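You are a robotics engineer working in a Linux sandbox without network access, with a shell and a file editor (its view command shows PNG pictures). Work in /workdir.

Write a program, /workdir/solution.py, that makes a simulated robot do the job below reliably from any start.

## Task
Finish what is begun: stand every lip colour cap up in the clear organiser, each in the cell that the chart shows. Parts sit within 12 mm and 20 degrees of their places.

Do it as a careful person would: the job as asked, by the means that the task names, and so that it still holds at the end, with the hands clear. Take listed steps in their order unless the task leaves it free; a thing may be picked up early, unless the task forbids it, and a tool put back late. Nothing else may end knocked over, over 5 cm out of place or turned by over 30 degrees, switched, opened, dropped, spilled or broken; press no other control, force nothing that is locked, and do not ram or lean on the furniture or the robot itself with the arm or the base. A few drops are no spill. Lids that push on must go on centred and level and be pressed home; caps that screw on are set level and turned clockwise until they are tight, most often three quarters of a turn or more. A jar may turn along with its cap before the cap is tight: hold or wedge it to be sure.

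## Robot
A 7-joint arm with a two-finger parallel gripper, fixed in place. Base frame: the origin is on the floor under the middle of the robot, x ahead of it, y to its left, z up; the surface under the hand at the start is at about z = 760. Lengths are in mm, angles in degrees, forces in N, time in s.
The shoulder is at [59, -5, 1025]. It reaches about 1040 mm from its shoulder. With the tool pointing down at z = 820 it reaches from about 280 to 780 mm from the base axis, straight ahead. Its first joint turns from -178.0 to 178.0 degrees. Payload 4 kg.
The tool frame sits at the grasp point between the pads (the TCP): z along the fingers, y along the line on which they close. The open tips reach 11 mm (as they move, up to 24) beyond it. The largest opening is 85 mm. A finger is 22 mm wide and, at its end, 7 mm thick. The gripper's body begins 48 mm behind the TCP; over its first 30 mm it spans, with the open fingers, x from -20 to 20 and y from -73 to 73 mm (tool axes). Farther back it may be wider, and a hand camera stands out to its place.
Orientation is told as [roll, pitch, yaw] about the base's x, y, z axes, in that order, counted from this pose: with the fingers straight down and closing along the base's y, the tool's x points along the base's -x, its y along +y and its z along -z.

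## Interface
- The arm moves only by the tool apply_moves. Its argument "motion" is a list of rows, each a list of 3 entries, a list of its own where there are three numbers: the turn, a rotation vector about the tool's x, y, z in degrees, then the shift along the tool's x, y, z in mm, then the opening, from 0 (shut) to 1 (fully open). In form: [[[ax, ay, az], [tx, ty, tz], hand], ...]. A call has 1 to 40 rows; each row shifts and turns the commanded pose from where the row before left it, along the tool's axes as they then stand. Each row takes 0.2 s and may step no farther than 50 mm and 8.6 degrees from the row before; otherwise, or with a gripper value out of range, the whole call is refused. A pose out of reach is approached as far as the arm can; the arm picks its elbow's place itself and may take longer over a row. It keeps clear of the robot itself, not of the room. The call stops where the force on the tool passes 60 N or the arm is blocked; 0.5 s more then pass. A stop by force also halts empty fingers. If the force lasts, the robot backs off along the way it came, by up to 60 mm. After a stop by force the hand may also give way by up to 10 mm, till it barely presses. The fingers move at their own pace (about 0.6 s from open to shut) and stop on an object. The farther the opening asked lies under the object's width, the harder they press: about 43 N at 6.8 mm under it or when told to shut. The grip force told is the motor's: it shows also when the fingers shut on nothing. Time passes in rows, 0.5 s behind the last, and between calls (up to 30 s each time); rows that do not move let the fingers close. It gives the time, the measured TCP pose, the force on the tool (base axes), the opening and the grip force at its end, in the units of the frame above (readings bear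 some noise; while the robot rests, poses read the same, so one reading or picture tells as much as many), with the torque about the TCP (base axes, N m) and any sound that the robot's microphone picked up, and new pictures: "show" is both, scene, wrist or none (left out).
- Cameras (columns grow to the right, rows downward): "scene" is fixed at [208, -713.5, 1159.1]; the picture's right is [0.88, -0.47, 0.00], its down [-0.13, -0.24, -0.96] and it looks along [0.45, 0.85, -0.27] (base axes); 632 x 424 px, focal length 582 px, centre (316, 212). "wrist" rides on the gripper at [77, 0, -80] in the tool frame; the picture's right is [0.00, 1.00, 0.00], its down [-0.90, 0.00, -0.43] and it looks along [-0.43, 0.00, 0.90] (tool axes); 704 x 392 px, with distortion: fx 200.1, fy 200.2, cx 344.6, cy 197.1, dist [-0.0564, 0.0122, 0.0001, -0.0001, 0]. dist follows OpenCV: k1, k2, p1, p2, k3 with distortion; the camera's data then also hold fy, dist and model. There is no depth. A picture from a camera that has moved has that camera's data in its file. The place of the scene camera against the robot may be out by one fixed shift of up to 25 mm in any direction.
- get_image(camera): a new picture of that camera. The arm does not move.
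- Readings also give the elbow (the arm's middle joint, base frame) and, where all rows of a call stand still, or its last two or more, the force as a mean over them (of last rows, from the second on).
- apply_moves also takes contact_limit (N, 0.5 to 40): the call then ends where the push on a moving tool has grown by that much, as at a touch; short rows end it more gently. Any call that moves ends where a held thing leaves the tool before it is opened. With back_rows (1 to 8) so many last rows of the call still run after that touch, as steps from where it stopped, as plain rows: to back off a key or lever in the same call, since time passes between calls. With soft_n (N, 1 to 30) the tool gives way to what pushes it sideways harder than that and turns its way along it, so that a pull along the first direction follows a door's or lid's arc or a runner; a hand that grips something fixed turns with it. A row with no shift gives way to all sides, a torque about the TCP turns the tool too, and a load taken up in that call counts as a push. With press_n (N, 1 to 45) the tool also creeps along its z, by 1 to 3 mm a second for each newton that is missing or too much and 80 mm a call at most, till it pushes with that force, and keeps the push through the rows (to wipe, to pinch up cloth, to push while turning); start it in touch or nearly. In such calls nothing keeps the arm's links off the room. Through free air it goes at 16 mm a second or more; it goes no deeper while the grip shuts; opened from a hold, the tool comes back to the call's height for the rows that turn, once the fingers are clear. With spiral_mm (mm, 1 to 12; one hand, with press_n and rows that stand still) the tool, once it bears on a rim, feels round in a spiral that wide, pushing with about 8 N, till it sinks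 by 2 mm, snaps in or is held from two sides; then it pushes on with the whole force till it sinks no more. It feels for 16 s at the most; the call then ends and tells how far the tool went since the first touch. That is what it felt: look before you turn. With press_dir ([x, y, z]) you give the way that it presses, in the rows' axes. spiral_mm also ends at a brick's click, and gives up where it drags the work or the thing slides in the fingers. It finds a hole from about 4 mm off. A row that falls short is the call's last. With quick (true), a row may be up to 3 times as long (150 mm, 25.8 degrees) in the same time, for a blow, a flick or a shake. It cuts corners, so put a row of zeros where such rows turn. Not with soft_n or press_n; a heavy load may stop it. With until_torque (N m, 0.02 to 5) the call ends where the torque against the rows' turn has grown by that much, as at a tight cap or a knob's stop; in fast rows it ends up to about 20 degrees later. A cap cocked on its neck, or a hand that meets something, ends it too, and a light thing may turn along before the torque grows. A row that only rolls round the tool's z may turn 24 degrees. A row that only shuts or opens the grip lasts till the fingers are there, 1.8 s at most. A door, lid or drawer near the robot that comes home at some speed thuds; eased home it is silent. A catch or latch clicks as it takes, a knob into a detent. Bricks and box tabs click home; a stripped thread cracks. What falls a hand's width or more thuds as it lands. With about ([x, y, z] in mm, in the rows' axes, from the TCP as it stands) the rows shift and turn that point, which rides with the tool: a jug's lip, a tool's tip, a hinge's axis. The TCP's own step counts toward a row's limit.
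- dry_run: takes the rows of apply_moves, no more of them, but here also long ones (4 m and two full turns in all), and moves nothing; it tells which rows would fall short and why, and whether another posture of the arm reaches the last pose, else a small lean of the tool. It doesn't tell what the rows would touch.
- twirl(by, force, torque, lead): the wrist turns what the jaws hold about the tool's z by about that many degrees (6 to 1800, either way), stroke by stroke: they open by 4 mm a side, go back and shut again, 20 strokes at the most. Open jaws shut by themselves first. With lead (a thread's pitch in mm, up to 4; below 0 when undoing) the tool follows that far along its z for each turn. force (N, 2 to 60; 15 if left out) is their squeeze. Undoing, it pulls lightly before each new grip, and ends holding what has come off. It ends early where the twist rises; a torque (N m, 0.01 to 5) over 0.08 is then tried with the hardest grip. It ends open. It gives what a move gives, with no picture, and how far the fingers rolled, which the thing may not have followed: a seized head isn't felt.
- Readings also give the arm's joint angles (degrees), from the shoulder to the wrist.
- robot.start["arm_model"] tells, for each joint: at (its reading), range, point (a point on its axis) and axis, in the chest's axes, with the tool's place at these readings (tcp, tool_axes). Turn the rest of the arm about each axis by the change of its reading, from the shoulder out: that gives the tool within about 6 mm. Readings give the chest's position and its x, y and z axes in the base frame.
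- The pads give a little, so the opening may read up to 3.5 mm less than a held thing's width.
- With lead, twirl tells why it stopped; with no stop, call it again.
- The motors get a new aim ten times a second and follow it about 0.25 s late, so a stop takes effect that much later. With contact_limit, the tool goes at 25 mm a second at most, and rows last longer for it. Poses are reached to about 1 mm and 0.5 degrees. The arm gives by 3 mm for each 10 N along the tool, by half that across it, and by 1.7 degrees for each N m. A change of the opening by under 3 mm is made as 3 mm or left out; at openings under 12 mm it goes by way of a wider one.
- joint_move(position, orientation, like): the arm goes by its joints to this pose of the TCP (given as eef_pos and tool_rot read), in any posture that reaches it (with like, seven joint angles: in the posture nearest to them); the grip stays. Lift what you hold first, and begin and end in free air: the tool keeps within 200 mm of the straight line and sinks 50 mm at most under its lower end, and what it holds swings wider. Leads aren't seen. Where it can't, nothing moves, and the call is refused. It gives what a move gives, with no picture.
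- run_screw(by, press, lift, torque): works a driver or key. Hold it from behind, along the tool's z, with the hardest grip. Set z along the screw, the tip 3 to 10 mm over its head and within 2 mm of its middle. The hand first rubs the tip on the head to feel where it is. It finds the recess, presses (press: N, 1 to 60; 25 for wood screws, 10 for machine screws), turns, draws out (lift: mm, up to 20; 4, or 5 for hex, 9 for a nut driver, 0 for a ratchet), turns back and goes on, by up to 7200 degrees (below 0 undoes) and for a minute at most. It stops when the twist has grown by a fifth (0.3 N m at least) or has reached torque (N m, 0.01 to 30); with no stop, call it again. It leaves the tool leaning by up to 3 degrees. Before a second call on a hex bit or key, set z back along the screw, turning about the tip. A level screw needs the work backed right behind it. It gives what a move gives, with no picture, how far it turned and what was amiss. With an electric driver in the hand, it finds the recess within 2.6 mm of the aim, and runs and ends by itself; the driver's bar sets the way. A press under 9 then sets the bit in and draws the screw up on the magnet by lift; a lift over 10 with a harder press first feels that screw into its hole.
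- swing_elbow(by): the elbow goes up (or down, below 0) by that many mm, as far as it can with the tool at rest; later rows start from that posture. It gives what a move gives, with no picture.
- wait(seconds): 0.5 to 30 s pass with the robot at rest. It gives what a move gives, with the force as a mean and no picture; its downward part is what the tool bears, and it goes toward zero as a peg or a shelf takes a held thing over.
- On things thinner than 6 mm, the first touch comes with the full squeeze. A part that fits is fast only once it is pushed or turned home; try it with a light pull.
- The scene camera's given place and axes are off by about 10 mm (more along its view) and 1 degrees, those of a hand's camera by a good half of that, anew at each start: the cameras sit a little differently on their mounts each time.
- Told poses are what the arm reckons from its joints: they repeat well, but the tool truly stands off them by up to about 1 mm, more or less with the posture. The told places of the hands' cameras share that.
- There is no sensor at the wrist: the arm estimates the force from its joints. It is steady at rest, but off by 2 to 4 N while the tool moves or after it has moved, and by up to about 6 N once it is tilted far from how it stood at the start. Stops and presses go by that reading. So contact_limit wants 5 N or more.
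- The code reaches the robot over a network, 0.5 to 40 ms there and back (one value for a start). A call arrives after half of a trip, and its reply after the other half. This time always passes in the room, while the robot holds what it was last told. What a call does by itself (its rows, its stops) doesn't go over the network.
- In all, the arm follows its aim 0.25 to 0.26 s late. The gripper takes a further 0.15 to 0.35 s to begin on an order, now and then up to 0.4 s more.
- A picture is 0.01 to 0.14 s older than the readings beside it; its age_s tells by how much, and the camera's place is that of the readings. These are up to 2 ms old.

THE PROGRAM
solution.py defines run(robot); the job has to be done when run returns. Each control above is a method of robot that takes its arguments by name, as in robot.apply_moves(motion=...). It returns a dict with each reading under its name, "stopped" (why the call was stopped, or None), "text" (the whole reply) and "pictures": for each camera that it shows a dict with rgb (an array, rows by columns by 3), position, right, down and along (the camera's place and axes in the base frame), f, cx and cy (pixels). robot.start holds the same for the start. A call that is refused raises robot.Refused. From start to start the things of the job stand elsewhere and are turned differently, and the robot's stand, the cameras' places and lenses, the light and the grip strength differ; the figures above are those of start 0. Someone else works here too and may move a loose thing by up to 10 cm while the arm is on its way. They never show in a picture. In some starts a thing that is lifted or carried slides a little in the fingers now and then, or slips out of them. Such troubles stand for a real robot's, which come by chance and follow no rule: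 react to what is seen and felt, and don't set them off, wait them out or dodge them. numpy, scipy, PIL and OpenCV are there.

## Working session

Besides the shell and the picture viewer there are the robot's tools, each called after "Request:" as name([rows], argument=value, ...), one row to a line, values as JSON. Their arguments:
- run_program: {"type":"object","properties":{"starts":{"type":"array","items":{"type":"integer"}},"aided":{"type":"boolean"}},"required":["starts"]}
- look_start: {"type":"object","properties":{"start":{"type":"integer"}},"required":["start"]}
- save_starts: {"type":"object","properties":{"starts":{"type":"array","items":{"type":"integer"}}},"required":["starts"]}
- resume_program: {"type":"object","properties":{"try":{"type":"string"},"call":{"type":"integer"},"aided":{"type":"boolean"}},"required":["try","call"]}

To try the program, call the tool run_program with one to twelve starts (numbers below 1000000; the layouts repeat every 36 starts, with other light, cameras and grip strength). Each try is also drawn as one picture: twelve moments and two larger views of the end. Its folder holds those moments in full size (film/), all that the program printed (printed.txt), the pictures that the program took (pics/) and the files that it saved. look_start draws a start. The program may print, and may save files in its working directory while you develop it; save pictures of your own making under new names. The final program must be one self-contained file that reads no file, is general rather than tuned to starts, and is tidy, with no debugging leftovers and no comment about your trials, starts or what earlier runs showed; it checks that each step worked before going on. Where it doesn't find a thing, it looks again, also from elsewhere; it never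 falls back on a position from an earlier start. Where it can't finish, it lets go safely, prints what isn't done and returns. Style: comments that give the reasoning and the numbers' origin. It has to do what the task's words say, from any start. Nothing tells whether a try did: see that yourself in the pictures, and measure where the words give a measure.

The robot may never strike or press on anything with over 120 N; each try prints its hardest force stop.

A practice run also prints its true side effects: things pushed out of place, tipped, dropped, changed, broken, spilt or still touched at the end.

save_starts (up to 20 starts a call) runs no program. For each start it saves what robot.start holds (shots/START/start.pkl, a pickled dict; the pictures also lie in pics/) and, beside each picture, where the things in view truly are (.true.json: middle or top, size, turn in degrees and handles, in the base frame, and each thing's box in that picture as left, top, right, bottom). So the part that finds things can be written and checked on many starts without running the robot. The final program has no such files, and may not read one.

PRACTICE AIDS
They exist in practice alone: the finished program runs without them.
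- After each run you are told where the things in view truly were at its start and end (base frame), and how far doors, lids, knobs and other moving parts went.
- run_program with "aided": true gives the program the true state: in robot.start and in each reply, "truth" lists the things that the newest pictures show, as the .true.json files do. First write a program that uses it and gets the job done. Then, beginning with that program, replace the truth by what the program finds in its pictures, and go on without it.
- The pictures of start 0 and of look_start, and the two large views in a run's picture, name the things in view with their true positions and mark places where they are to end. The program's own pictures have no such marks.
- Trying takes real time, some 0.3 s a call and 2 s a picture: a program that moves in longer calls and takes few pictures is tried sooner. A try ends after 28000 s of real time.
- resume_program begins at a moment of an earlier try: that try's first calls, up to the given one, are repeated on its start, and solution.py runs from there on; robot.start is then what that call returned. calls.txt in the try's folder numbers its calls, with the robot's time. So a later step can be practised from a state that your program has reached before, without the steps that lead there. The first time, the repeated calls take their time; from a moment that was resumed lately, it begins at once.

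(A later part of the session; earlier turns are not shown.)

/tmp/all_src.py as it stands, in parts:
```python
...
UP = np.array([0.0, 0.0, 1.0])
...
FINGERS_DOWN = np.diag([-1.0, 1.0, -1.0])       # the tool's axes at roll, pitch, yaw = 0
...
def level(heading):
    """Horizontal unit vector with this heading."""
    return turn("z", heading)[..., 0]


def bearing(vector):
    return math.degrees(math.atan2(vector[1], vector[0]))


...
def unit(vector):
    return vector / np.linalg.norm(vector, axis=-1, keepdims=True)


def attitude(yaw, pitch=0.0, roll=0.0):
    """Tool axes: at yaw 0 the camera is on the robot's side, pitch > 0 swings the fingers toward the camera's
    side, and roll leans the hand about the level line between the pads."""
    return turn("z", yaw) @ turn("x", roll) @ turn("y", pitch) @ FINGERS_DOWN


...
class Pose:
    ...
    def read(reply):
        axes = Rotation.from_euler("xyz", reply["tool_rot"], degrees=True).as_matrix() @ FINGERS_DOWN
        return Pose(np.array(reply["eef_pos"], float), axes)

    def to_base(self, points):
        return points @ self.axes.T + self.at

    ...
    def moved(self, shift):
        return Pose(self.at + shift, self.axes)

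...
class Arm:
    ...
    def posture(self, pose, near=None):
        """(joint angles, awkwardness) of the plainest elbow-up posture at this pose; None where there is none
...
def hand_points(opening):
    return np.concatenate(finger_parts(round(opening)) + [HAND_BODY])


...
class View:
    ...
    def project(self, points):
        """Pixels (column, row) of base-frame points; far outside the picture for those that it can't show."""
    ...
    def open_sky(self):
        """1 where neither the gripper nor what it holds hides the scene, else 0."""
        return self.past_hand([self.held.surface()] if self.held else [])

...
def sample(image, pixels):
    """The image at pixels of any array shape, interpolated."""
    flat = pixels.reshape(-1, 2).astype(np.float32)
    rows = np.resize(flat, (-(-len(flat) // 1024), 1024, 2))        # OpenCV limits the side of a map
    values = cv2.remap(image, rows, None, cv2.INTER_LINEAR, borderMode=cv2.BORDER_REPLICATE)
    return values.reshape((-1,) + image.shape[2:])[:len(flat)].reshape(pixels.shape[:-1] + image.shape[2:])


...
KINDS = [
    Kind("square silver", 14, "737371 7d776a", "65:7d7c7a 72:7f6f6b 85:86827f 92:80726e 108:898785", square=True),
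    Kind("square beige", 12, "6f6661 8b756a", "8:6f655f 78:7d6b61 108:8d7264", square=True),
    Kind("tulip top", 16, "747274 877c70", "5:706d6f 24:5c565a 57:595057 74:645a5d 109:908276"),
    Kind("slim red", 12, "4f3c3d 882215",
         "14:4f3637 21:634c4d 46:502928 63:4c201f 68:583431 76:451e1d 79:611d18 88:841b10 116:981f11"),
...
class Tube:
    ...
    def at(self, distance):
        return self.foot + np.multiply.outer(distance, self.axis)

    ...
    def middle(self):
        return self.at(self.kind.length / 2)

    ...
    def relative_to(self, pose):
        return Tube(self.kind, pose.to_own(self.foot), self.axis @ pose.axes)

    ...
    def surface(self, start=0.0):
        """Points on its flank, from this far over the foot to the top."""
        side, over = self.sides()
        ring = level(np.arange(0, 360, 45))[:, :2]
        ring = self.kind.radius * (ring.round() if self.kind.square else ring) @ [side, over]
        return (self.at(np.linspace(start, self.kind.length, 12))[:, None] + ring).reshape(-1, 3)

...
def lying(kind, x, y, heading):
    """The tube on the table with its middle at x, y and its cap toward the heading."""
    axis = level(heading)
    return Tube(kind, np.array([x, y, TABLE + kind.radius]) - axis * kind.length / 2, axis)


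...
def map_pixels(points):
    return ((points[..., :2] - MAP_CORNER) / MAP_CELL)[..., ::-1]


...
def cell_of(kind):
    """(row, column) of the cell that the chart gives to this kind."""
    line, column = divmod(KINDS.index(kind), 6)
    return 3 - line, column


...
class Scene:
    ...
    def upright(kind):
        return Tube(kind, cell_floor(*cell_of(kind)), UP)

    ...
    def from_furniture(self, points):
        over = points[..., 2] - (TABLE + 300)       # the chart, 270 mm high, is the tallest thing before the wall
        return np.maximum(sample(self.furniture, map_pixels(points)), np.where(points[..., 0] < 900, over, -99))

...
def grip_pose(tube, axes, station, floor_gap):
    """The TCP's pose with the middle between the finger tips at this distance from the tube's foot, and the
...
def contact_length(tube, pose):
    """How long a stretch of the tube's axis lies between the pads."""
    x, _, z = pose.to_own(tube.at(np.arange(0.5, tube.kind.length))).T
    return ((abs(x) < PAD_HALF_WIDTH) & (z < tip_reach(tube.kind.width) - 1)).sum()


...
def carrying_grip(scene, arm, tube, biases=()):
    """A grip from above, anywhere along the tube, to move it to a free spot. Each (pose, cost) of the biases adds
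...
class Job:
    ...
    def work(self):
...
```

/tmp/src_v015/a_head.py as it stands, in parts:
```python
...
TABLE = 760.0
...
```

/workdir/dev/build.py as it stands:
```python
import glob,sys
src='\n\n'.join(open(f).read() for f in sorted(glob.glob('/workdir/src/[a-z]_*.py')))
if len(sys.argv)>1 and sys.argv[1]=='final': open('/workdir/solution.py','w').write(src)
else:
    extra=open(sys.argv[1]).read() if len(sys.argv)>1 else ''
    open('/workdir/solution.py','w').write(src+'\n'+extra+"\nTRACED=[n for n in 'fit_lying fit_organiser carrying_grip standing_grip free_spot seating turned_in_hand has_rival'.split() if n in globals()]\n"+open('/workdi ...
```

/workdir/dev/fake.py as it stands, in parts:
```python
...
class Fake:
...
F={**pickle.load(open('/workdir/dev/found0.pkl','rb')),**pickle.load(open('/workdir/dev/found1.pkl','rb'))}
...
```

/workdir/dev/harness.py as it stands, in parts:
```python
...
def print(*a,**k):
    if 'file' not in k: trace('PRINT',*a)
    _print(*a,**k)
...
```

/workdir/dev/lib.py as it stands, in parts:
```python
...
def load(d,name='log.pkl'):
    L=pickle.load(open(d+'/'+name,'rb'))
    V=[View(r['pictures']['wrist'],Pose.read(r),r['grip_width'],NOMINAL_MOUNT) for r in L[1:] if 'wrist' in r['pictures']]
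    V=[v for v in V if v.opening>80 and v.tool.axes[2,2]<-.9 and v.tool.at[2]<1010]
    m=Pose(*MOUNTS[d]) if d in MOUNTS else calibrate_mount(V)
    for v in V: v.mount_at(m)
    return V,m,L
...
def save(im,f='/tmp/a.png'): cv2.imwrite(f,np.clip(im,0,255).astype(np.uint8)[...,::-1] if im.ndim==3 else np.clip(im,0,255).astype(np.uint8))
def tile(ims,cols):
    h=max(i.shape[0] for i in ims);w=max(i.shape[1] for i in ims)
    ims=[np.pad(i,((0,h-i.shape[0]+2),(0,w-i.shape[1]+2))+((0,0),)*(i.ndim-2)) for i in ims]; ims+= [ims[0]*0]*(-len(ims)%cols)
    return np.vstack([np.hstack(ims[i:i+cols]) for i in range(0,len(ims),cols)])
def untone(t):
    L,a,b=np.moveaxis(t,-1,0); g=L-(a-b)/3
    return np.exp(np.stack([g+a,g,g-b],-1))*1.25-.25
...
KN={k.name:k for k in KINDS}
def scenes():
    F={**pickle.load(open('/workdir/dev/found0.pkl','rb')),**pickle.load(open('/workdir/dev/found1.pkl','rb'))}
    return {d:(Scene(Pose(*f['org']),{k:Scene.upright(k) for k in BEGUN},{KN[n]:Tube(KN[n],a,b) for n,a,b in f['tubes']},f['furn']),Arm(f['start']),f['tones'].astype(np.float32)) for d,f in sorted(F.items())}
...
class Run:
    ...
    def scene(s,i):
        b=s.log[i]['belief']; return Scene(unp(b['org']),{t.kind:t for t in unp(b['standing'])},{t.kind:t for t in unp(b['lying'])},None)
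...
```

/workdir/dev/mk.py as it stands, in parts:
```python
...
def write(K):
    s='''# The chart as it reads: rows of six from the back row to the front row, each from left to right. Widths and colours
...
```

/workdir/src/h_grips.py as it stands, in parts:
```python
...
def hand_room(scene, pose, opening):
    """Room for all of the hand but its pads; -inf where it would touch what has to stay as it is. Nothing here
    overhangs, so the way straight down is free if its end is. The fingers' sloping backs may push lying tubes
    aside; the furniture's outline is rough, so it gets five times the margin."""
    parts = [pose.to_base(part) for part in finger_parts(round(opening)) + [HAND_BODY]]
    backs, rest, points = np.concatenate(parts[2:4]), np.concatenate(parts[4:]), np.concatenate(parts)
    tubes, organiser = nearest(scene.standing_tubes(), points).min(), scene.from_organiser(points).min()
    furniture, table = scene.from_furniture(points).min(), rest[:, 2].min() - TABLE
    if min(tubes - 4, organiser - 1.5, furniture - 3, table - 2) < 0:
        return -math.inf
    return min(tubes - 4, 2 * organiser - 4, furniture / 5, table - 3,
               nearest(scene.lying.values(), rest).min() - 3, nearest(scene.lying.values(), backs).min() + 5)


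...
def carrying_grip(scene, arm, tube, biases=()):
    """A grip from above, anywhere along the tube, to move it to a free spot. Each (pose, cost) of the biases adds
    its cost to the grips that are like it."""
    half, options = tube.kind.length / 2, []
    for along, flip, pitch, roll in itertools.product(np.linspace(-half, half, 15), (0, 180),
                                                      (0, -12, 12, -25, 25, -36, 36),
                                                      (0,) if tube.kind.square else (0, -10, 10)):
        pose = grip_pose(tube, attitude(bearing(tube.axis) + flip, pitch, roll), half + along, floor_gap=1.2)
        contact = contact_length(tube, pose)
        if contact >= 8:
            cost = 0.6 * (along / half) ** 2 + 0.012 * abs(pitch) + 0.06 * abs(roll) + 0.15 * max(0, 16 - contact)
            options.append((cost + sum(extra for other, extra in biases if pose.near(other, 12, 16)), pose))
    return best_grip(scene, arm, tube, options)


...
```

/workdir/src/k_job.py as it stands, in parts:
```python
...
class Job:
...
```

```bash
cd /workdir; export OMP_NUM_THREADS=1; (timeout 500 python dev/fake.py 13 -v > /tmp/f0.txt 2>&1 &  timeout 500 python dev/fake.py 69 -v > /tmp/f1.txt 2>&1; wait); cat /tmp/f0.txt /tmp/f1.txt | tail -30 | cut -c1-700
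```

```text
All lip colours stand in their cells.
010_start13 74s plan 77 0.7 3.9 calls 566 sim 1061 24 swing [23.  9. 50.] top [111. 288.] [] squar:9.5/0.0 short:0.5/0.0 long,:0.5/0.0 slim :0.5/0.0 long,:2/-0.8 dark :0.5/-0.5 mauve:0.5/-2.5 red s:0.5/0.0 cream:0.5/0.0 coral:0.5/0.0 flowe:0.5/-1.4 all p:0.5/0.5 red, :9.5/1.0 pale :0.5/0.0 black:17/0.0 peach:0.5/0.0 lilac:15.5/0.0 squar:14/0.0 brown:15.5/0.0
All lip colours stand in their cells.
011_start69 72s plan 79 0.6 4.8 calls 588 sim 1151 24 swing [23. 13. 48.] top [100. 252.] [('reach', array([ 549., -200.,  907.])), ('reach', array([ 549., -200.,  867.])), ('reach', array([ 549., -200.,  867.])), ('reach', array([ 549., -200.,  907.]))] squar:9.5/0.0 short:0.5/0.0 long,:0.5/0.0 slim :0.5/0.0 long,:2/-0.8 dark :0.5/-0.5 mauve:0.5/-2.5 red s:0.5/0.0 cream:0.5/0.0 coral:0.5/0.0 flowe:0.5/-1.4 all p:0.5/0.5 red, :9.5/1.0 pale :0.5/0.0 black:17/0.0 peach:0.5/0.0 lilac:15.5/0.0 squar:14/0.0 brown:17/0.0
```

```bash
cd /workdir; export OMP_NUM_THREADS=1; (timeout 560 python dev/fake.py %0 > /tmp/f0.txt 2>&1 &  timeout 560 python dev/fake.py %1 > /tmp/f1.txt 2>&1; wait); cat /tmp/f0.txt /tmp/f1.txt | grep -v "^All lip" | sed 's/array//g' | cut -c1-250; python dev/build.py
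```

```text
004_start0 84s plan 81 0.7 3.2 calls 587 sim 1139 24 swing [21. 11. 50.] top [128. 259.] [('reach', ([ 570., -151.,  906.])), ('reach', ([ 570., -151.,  866.])), ('reach', ([ 570., -151.,  866.])), ('reach', ([ 570., -151.,  906.]))]
005_start1 72s plan 75 0.6 2.3 calls 567 sim 1112 24 swing [23. 12. 49.] top [101. 245.] []
005_start19 94s plan 76 0.8 6.3 calls 565 sim 1098 24 swing [23. 13. 51.] top [104. 252.] []
005_start26 63s plan 71 0.6 3.1 calls 526 sim 1029 24 swing [24. 13. 49.] top [102. 270.] []
010_start13 71s plan 77 0.6 3.5 calls 566 sim 1061 24 swing [23.  9. 50.] top [111. 288.] []
011_start43 72s plan 77 0.6 3.0 calls 565 sim 1093 24 swing [23. 12. 49.] top [103. 174.] []
011_start50 62s plan 73 0.6 4.1 calls 540 sim 1055 24 swing [24. 14. 50.] top [ 99. 254.] [('reach', ([522., 263., 869.]))]
Looking again: square pink lipstick is out of reach.
Looking again: square pink lipstick is out of reach.
Looking again: square pink lipstick is out of reach.
Looking again: square pink lipstick is out of reach.
Looking again: square pink lipstick is out of reach.
Looking again: square pink lipstick is out of reach.
Looking again: square pink lipstick is out of reach.
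Looking again: square pink lipstick is out of reach.
Looking again: square pink lipstick is out of reach.
Looking again: square pink lipstick is out of reach.
Looking again: square pink lipstick is out of reach.
Looking again: square pink lipstick is out of reach.
Looking again: square pink lipstick is out of reach.
Looking again: square pink lipstick is out of reach.
Looking again: square pink lipstick is out of reach.
Looking again: square pink lipstick is out of reach.
Looking again: square pink lipstick is out of reach.
Looking again: square pink lipstick is out of reach.
Looking again: square pink lipstick is out of reach.
Looking again: square pink lipstick is out of reach.
Looking again: square pink lipstick is out of reach.
Looking again: square pink lipstick is out of reach.
Looking again: square pink lipstick is out of reach.
Looking again: square pink lipstick is out of reach.
Looking again: square pink lipstick is out of reach.
Looking again: square pink lipstick is out of reach.
Looking again: square pink lipstick is out of reach.
Looking again: square pink lipstick is out of reach.
Not seen standing in its cell: square pink lipstick
004_start4 80s plan 125 0.4 5.0 calls 746 sim 1379 23 swing [15.  8. 54.] top [152. 291.] []
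005_start18 72s plan 77 0.6 4.4 calls 554 sim 1063 24 swing [23. 12. 49.] top [101. 205.] []
005_start20 77s plan 74 0.7 3.8 calls 552 sim 1075 24 swing [23. 12. 49.] top [103. 227.] [('reach', ([ 576., -121.,  866.])), ('reach', ([ 576., -121.,  906.]))]
005_start6 71s plan 77 0.6 5.3 calls 595 sim 1125 24 swing [24.  6. 54.] top [125. 270.] []
011_start38 70s plan 73 0.7 3.3 calls 545 sim 1066 24 swing [24. 11. 49.] top [100. 205.] []
011_start47 69s plan 71 0.6 3.8 calls 527 sim 1029 24 swing [23. 13. 50.] top [102. 231.] []
011_start51 76s plan 75 0.7 7.9 calls 552 sim 1071 24 swing [23.  9. 48.] top [100. 227.] [('reach', ([ 560., -117.,  951.])), ('reach', ([ 565., -118.,  910.])), ('reach', ([ 570., -119.,  868.])), ('reach', ([ 575., -120.,  866.]))]
```

```bash
cd /workdir; export OMP_NUM_THREADS=1; cat > /tmp/d.py <<'E'
import sys; sys.argv=['x']; __name__='x'
exec(open('/workdir/dev/fake.py').read())
SC=scenes()
d='/workdir/runs/004_start4'; S,arm,t=SC[d]; k=KN['square pink lipstick']; tube=S.lying[k]
print(S.organiser.at,bearing(S.organiser.axes[:,0]),tube.relative_to(S.organiser),S.from_furniture(tube.surface()).min(),tube.middle)
print(carrying_grip(S,arm,tube))
d='/workdir/runs/004_start0'; S,arm,t=SC[d]; R=Fake(arm,F[d]['start']); J=Job(R); R.job=J; J.scene=S
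_a=Fake.apply_moves
def am(s,motion,**k):
    n=len(s.low); p=s.p; q=s.q; r=_a(s,motion,**k)
    if len(s.low)>n: print(p.at,q.round(),'->',r['eef_pos'],np.round(r['tool_rot']),s.q.round(),s.job.hand.held is not None); raise SystemExit
    return r
Fake.apply_moves=am; J.work()
E
timeout 300 python /tmp/d.py
```

```text
[478.35 -85.81 760.  ] -3.2036632644030023 Tube(kind=<x.Kind object at 0x7fd54fe067b0>, foot=array([294.17,  24.01,  10.  ]), axis=array([ 0.92, -0.38,  0.  ])) 20.040510177612305 [808.12 -94.91 770.  ]
None
[ 569.69 -150.66  986.49] [-27.  19. -11. 138.  -0. -39.   4.] -> [569.6949948637096, -150.66313913750994, 826.4883002881801] [  0.  62. 165.] [-18.  53.   0. 141.   3. -77.   1.] False
```

```bash
cd /workdir; export OMP_NUM_THREADS=1; cat > /tmp/d.py <<'E'
exec(open('/workdir/dev/lib.py').read())
SC=scenes(); ims=[]
for d in ['/workdir/runs/004_start4','/workdir/runs/005_start6']:
    S,arm,t=SC[d]; im=(untone(t)*128).clip(0,255).astype(np.uint8).copy()
    cv2.drawContours(im,cv2.findContours((S.furniture<0).astype(np.uint8),cv2.RETR_LIST,cv2.CHAIN_APPROX_NONE)[0],-1,(255,0,0),1)
    for tb in S.lying.values(): cv2.polylines(im,[cv2.convexHull(map_pixels(tb.surface()).round().astype(np.int32))],True,(0,255,0),1)
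    ims.append(im[::-1,::-1])
save(tile(ims,1))
E
timeout 300 python /tmp/d.py
```

```text
(no output)
```

View /tmp/a.png

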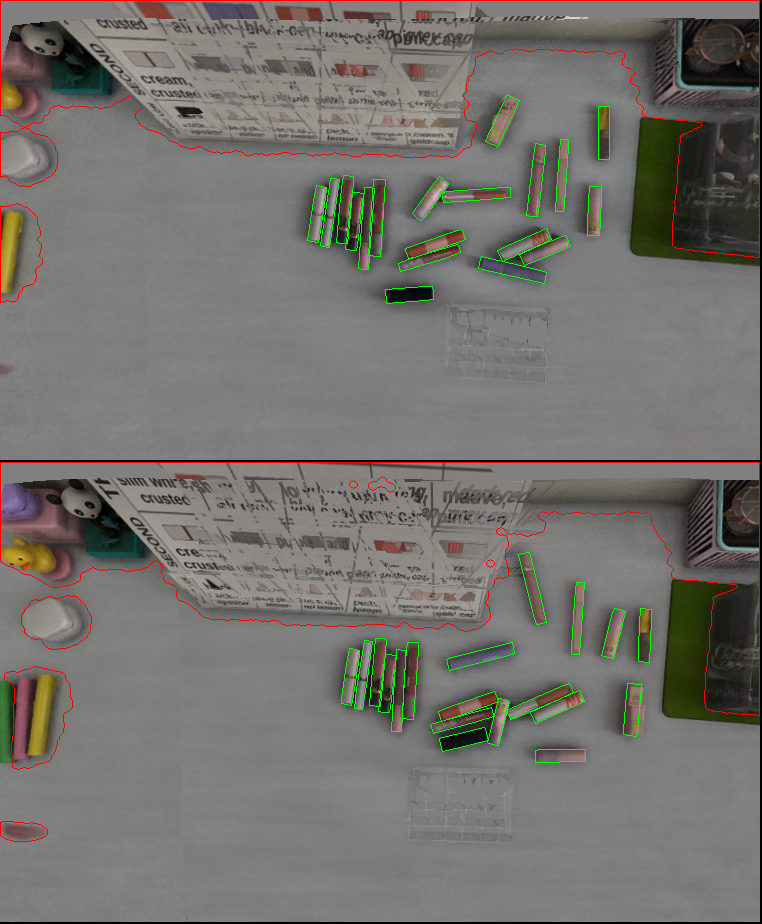

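```bash
cd /workdir; export OMP_NUM_THREADS=1; python - <<'E'
def sub(f,a,b):
    s=open(f).read(); assert s.count(a)==1,(f,a,s.count(a)); open(f,'w').write(s.replace(a,b))
sub('src/h_grips.py','''    if min(tubes - 4, organiser - 1.5, furniture - 3, table - 2) < 0:
''','''    # The chart leans back by over 20 degrees. Half of that is counted on where there is no roomier grip.
    receded = points - np.outer(0.2 * (points[:, 2] - TABLE) * (points[:, 0] < 880), level(0))
    if min(tubes - 4, organiser - 1.5, scene.from_furniture(receded).min() - 3, table - 2) < 0:
''')
E
timeout 300 python dev/fake.py t4 4 | tail -3 | cut -c1-250; python dev/build.py
```

```text
Looking again: square pink lipstick is out of reach.
Not seen standing in its cell: square pink lipstick
004_start4 80s plan 125 0.4 4.7 calls 746 sim 1379 23 swing [15.  8. 54.] top [152. 291.] []
```

```bash
cd /workdir; export OMP_NUM_THREADS=1; cat > /tmp/d.py <<'E'
exec(open('/workdir/dev/lib.py').read())
S,arm,t=scenes()['/workdir/runs/004_start4']; k=KN['square pink lipstick']; tube=S.lying[k]; half=k.length/2
for flip,pitch in itertools.product((0,180),(0,-12,12,-25,25,-36,36,-45,45)):
  o=[]
  for along in (-half,-half*.7,0):
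    pose=grip_pose(tube,attitude(bearing(tube.axis)+flip,pitch),half+along,1.2); P=pose.to_base(hand_points(28))
    rec=P-np.outer(.2*(P[:,2]-TABLE),level(0)); f=S.from_furniture(rec)
    o.append((contact_length(tube,pose),[arm.posture(pose.moved(l*UP)) is not None for l in (0,45)],round(float(f.min())),P[f.argmin()].round().tolist()))
  print(flip,pitch,*o)
E
timeout 300 python /tmp/d.py | sed 's/np.int64//g;s/True/T/g;s/False/F/g;s/\.0//g'
```

```text
0 0 ((11), [T, F], -27, [805, -22, 853]) ((22), [F, F], -28, [808, -23, 858]) ((22), [F, F], -12, [826, -30, 858])
0 -12 ((10), [T, T], -22, [795, -16, 855]) ((21), [T, T], -28, [806, -21, 855]) ((22), [T, T], -29, [808, -22, 856])
0 12 ((13), [F, F], -29, [808, -22, 855]) ((22), [F, F], -18, [819, -27, 855]) ((22), [F, F], -2, [850, -43, 854])
0 -25 ((7), [T, T], -12, [780, -21, 835]) ((18), [T, T], -17, [788, -17, 848]) ((21), [T, T], -28, [810, -23, 859])
0 25 ((14), [F, F], -14, [810, -39, 828]) ((21), [F, F], -8, [812, -47, 815]) ((21), [F, F], -12, [988, -147, 1075])
0 -36 ((2), [T, T], -6, [773, -25, 820]) ((13), [T, T], -12, [779, -20, 832]) ((17), [T, T], -25, [797, -17, 849])
0 36 ((15), [F, F], -35, [1004, -170, 1031]) ((17), [F, F], -46, [1014, -175, 1031]) ((17), [F, F], -71, [1038, -187, 1031])
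0 -45 ((0), [T, T], -4, [769, -26, 812]) ((11), [T, T], -8, [773, -21, 822]) ((16), [T, T], -20, [795, -28, 827])
0 45 ((17), [F, F], -76, [1038, -187, 991]) ((16), [F, F], -78, [1034, -221, 991]) ((16), [F, F], -78, [1039, -224, 970])
180 0 ((11), [T, F], -27, [805, -22, 853]) ((22), [F, F], -28, [808, -23, 858]) ((22), [F, F], -12, [826, -30, 858])
180 -12 ((13), [F, F], -29, [808, -22, 855]) ((22), [F, F], -18, [819, -27, 855]) ((22), [F, F], -10, [949, -133, 895])
180 12 ((10), [T, T], -22, [795, -16, 855]) ((21), [T, T], -28, [806, -21, 855]) ((22), [T, T], -29, [808, -22, 856])
180 -25 ((14), [F, F], -14, [810, -39, 828]) ((21), [F, F], -16, [948, -133, 862]) ((21), [F, F], -38, [972, -145, 862])
180 25 ((7), [T, T], -12, [780, -21, 835]) ((18), [T, T], -17, [788, -17, 848]) ((21), [T, T], -28, [810, -23, 859])
180 -36 ((15), [F, F], -35, [1004, -170, 1031]) ((17), [F, F], -46, [1014, -175, 1031]) ((17), [F, F], -71, [1038, -187, 1031])
180 36 ((2), [T, T], -6, [773, -25, 820]) ((13), [T, T], -12, [779, -20, 832]) ((17), [T, T], -25, [797, -17, 849])
180 -45 ((17), [F, F], -76, [1038, -187, 991]) ((16), [F, F], -78, [1034, -221, 991]) ((16), [F, F], -78, [1039, -224, 970])
180 45 ((0), [T, T], -4, [769, -26, 812]) ((11), [T, T], -8, [773, -21, 822]) ((16), [T, T], -20, [795, -28, 827])
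```

```bash
cd /workdir; export OMP_NUM_THREADS=1; cat > /tmp/d.py <<'E'
exec(open('/workdir/dev/lib.py').read())
for d in ['/workdir/runs/011_start43','/workdir/runs/011_start64','/workdir/runs/010_start13']:
    V,m,L=load(d); V=[v for v in V if v.tool.at[0]<600 and v.tool.at[1]>-100]
    best=[]
    Y,Z=np.meshgrid(np.arange(60,260,2.),np.arange(20,150,2.))
    for x0,sl,yaw in itertools.product(range(720,860,4),np.arange(.1,.8,.05),(-.1,-.05,0,.05,.1)):
        P=np.stack([x0+sl*Z+yaw*(Y-160),Y,Z+TABLE],-1)[::2,::2]; a=[sample(v.grey,v.project(P)).ravel() for v in V[:3]]
        best.append((np.corrcoef(a)[np.triu_indices(len(a),1)].mean(),x0,round(sl,2),yaw))
    print(d,len(V),sorted(best)[-2:])
E
timeout 300 python /tmp/d.py | sed 's/np.float64//g'
```

```text
/workdir/runs/011_start43 3 [((0.2340041036473627), 748, (0.1), 0.05), ((0.2461554554863927), 760, (0.5), 0)]
/workdir/runs/011_start64 3 [((0.24808939327955895), 780, (0.3), 0.05), ((0.24846469002233454), 772, (0.55), 0.05)]
/workdir/runs/010_start13 3 [((0.602849286069176), 792, (0.1), 0.05), ((0.6037501860979998), 792, (0.15), 0.05)]
```

```bash
cd /workdir; export OMP_NUM_THREADS=1; cat > /tmp/d.py <<'E'
exec(open('/workdir/dev/lib.py').read())
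for d in ['/workdir/runs/011_start43','/workdir/runs/011_start64','/workdir/runs/010_start13','/workdir/runs/004_start4']:
    V,m,L=load(d); sift=cv2.SIFT_create(); F=[]
    for v in V:
        k,de=sift.detectAndCompute(cv2.resize(v.grey.astype(np.uint8),None,fx=2,fy=2),cv2.resize(v.open_sky.astype(np.uint8),None,fx=2,fy=2)); px=np.array([p.pt for p in k])/2-.25
        K=np.array([[v.focal[0],0,v.centre[0]],[0,v.focal[1],v.centre[1]],[0,0,1]]); n=cv2.undistortPoints(px[:,None],K,np.array(v.distortion,float))[:,0]
        F.append((unit(np.c_[n,np.ones(len(n))]@v.camera.axes.T),de))
    P=[]
    for a,b in itertools.combinations(range(len(V)),2):
        for m1,m2 in cv2.BFMatcher().knnMatch(F[a][1],F[b][1],2):
            if m1.distance<.8*m2.distance:
                u,w=F[a][0][m1.queryIdx],F[b][0][m1.trainIdx]; t=np.linalg.lstsq(np.c_[u,-w],V[b].camera.at-V[a].camera.at,rcond=None)[0]
                p,q=V[a].camera.at+t[0]*u,V[b].camera.at+t[1]*w
                if t.min()>50 and math.dist(p,q)<2 and u@w<.98: P.append(p)
    P=np.array(P); P=P[(P[:,2]>790)&(P[:,0]>740)&(P[:,0]<930)&(abs(P[:,1]-150)<170)]
    r=least_squares(lambda c:c[0]+c[1]*(P[:,2]-TABLE)+c[2]*(P[:,1]-150)-P[:,0],[780,.3,0],loss='cauchy',f_scale=3); print(d,len(P),r.x,np.median(abs(r.fun)),P[:,2].max())
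E
timeout 300 python /tmp/d.py | sed 's/np.float64//g'
```

```text
/workdir/runs/011_start43 27 [763.7    0.44  -0.  ] 1.0358245668724066 945.7593121384056
/workdir/runs/011_start64 48 [775.68   0.44   0.04] 0.9862464914605766 984.3712018118924
/workdir/runs/010_start13 3 [793.98   0.13   0.  ] 3.2173375075217336e-11 794.2331415578064
/workdir/runs/004_start4 216 [771.42   0.44   0.04] 0.3546966794146442 998.230732605685
```

```bash
cd /workdir; export OMP_NUM_THREADS=1; python - <<'E'
def sub(f,a,b):
    s=open(f).read(); assert s.count(a)==1,(f,a,s.count(a)); open(f,'w').write(s.replace(a,b))
sub('src/h_grips.py','''    # The chart leans back by over 20 degrees. Half of that is counted on where there is no roomier grip.
    receded = points - np.outer(0.2 *''','''    # The chart leans back by 0.44 mm for each mm of height. Most of that is counted on where no grip is roomier.
    receded = points - np.outer(0.35 *''')
sub('src/h_grips.py','''                                                      (0, -12, 12, -25, 25, -36, 36),
                                                      (0,) if tube.kind.square else (0, -10, 10)):''','''                                                      (0, -12, 12, -25, 25, -36, 36), (0, -10, 10, -18, 18)):''')
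sub('src/h_grips.py','''            cost = 0.6 * (along / half) ** 2 + 0.012 * abs(pitch) + 0.06 * abs(roll) + 0.15 * max(0, 16 - contact)
''','''            cost = 0.6 * (along / half) ** 2 + 0.012 * abs(pitch) + 0.15 * max(0, 16 - contact)
            cost += (0.02 if tube.kind.square else 0.006) * roll ** 2       # a square tube has to tip with the pads
''')
E
cat > /tmp/d.py <<'E'
exec(open('/workdir/dev/lib.py').read())
for d,(S,arm,t) in scenes().items():
    o=[]
    for k,tube in S.lying.items():
        S2=replace(S,lying={k:tube},standing={q:S.upright(q) for q in KINDS if cell_of(q)[0]>=cell_of(k)[0] and q is not k})
        g=carrying_grip(S2,arm,tube)
        if not g or g.cost>2: o.append((k.name,tube.middle.round(),g and (round(g.room,1),round(g.cost,1),Rotation.from_matrix(g.pose.axes@FINGERS_DOWN).as_euler('xyz',degrees=True).round())))
    print(d[14:],o)
E
timeout 500 python /tmp/d.py | sed 's/np.float[0-9]*//g;s/array//g'; python dev/build.py
```

```text
004_start0 []
004_start4 [('square pink lipstick', ([808., -95., 770.]), ((-2.6), (9.5), ([ 12., -35., -33.])))]
005_start1 []
005_start18 []
005_start19 [('long, all pink', ([ 720., -140.,  768.]), (3.0, (2.4), ([-18.,   0., 176.])))]
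005_start20 []
005_start26 []
005_start6 []
010_start13 []
011_start38 []
011_start43 []
011_start47 []
011_start50 []
011_start51 []
011_start64 []
011_start66 []
011_start69 []
011_start70 []
011_start72 []
```

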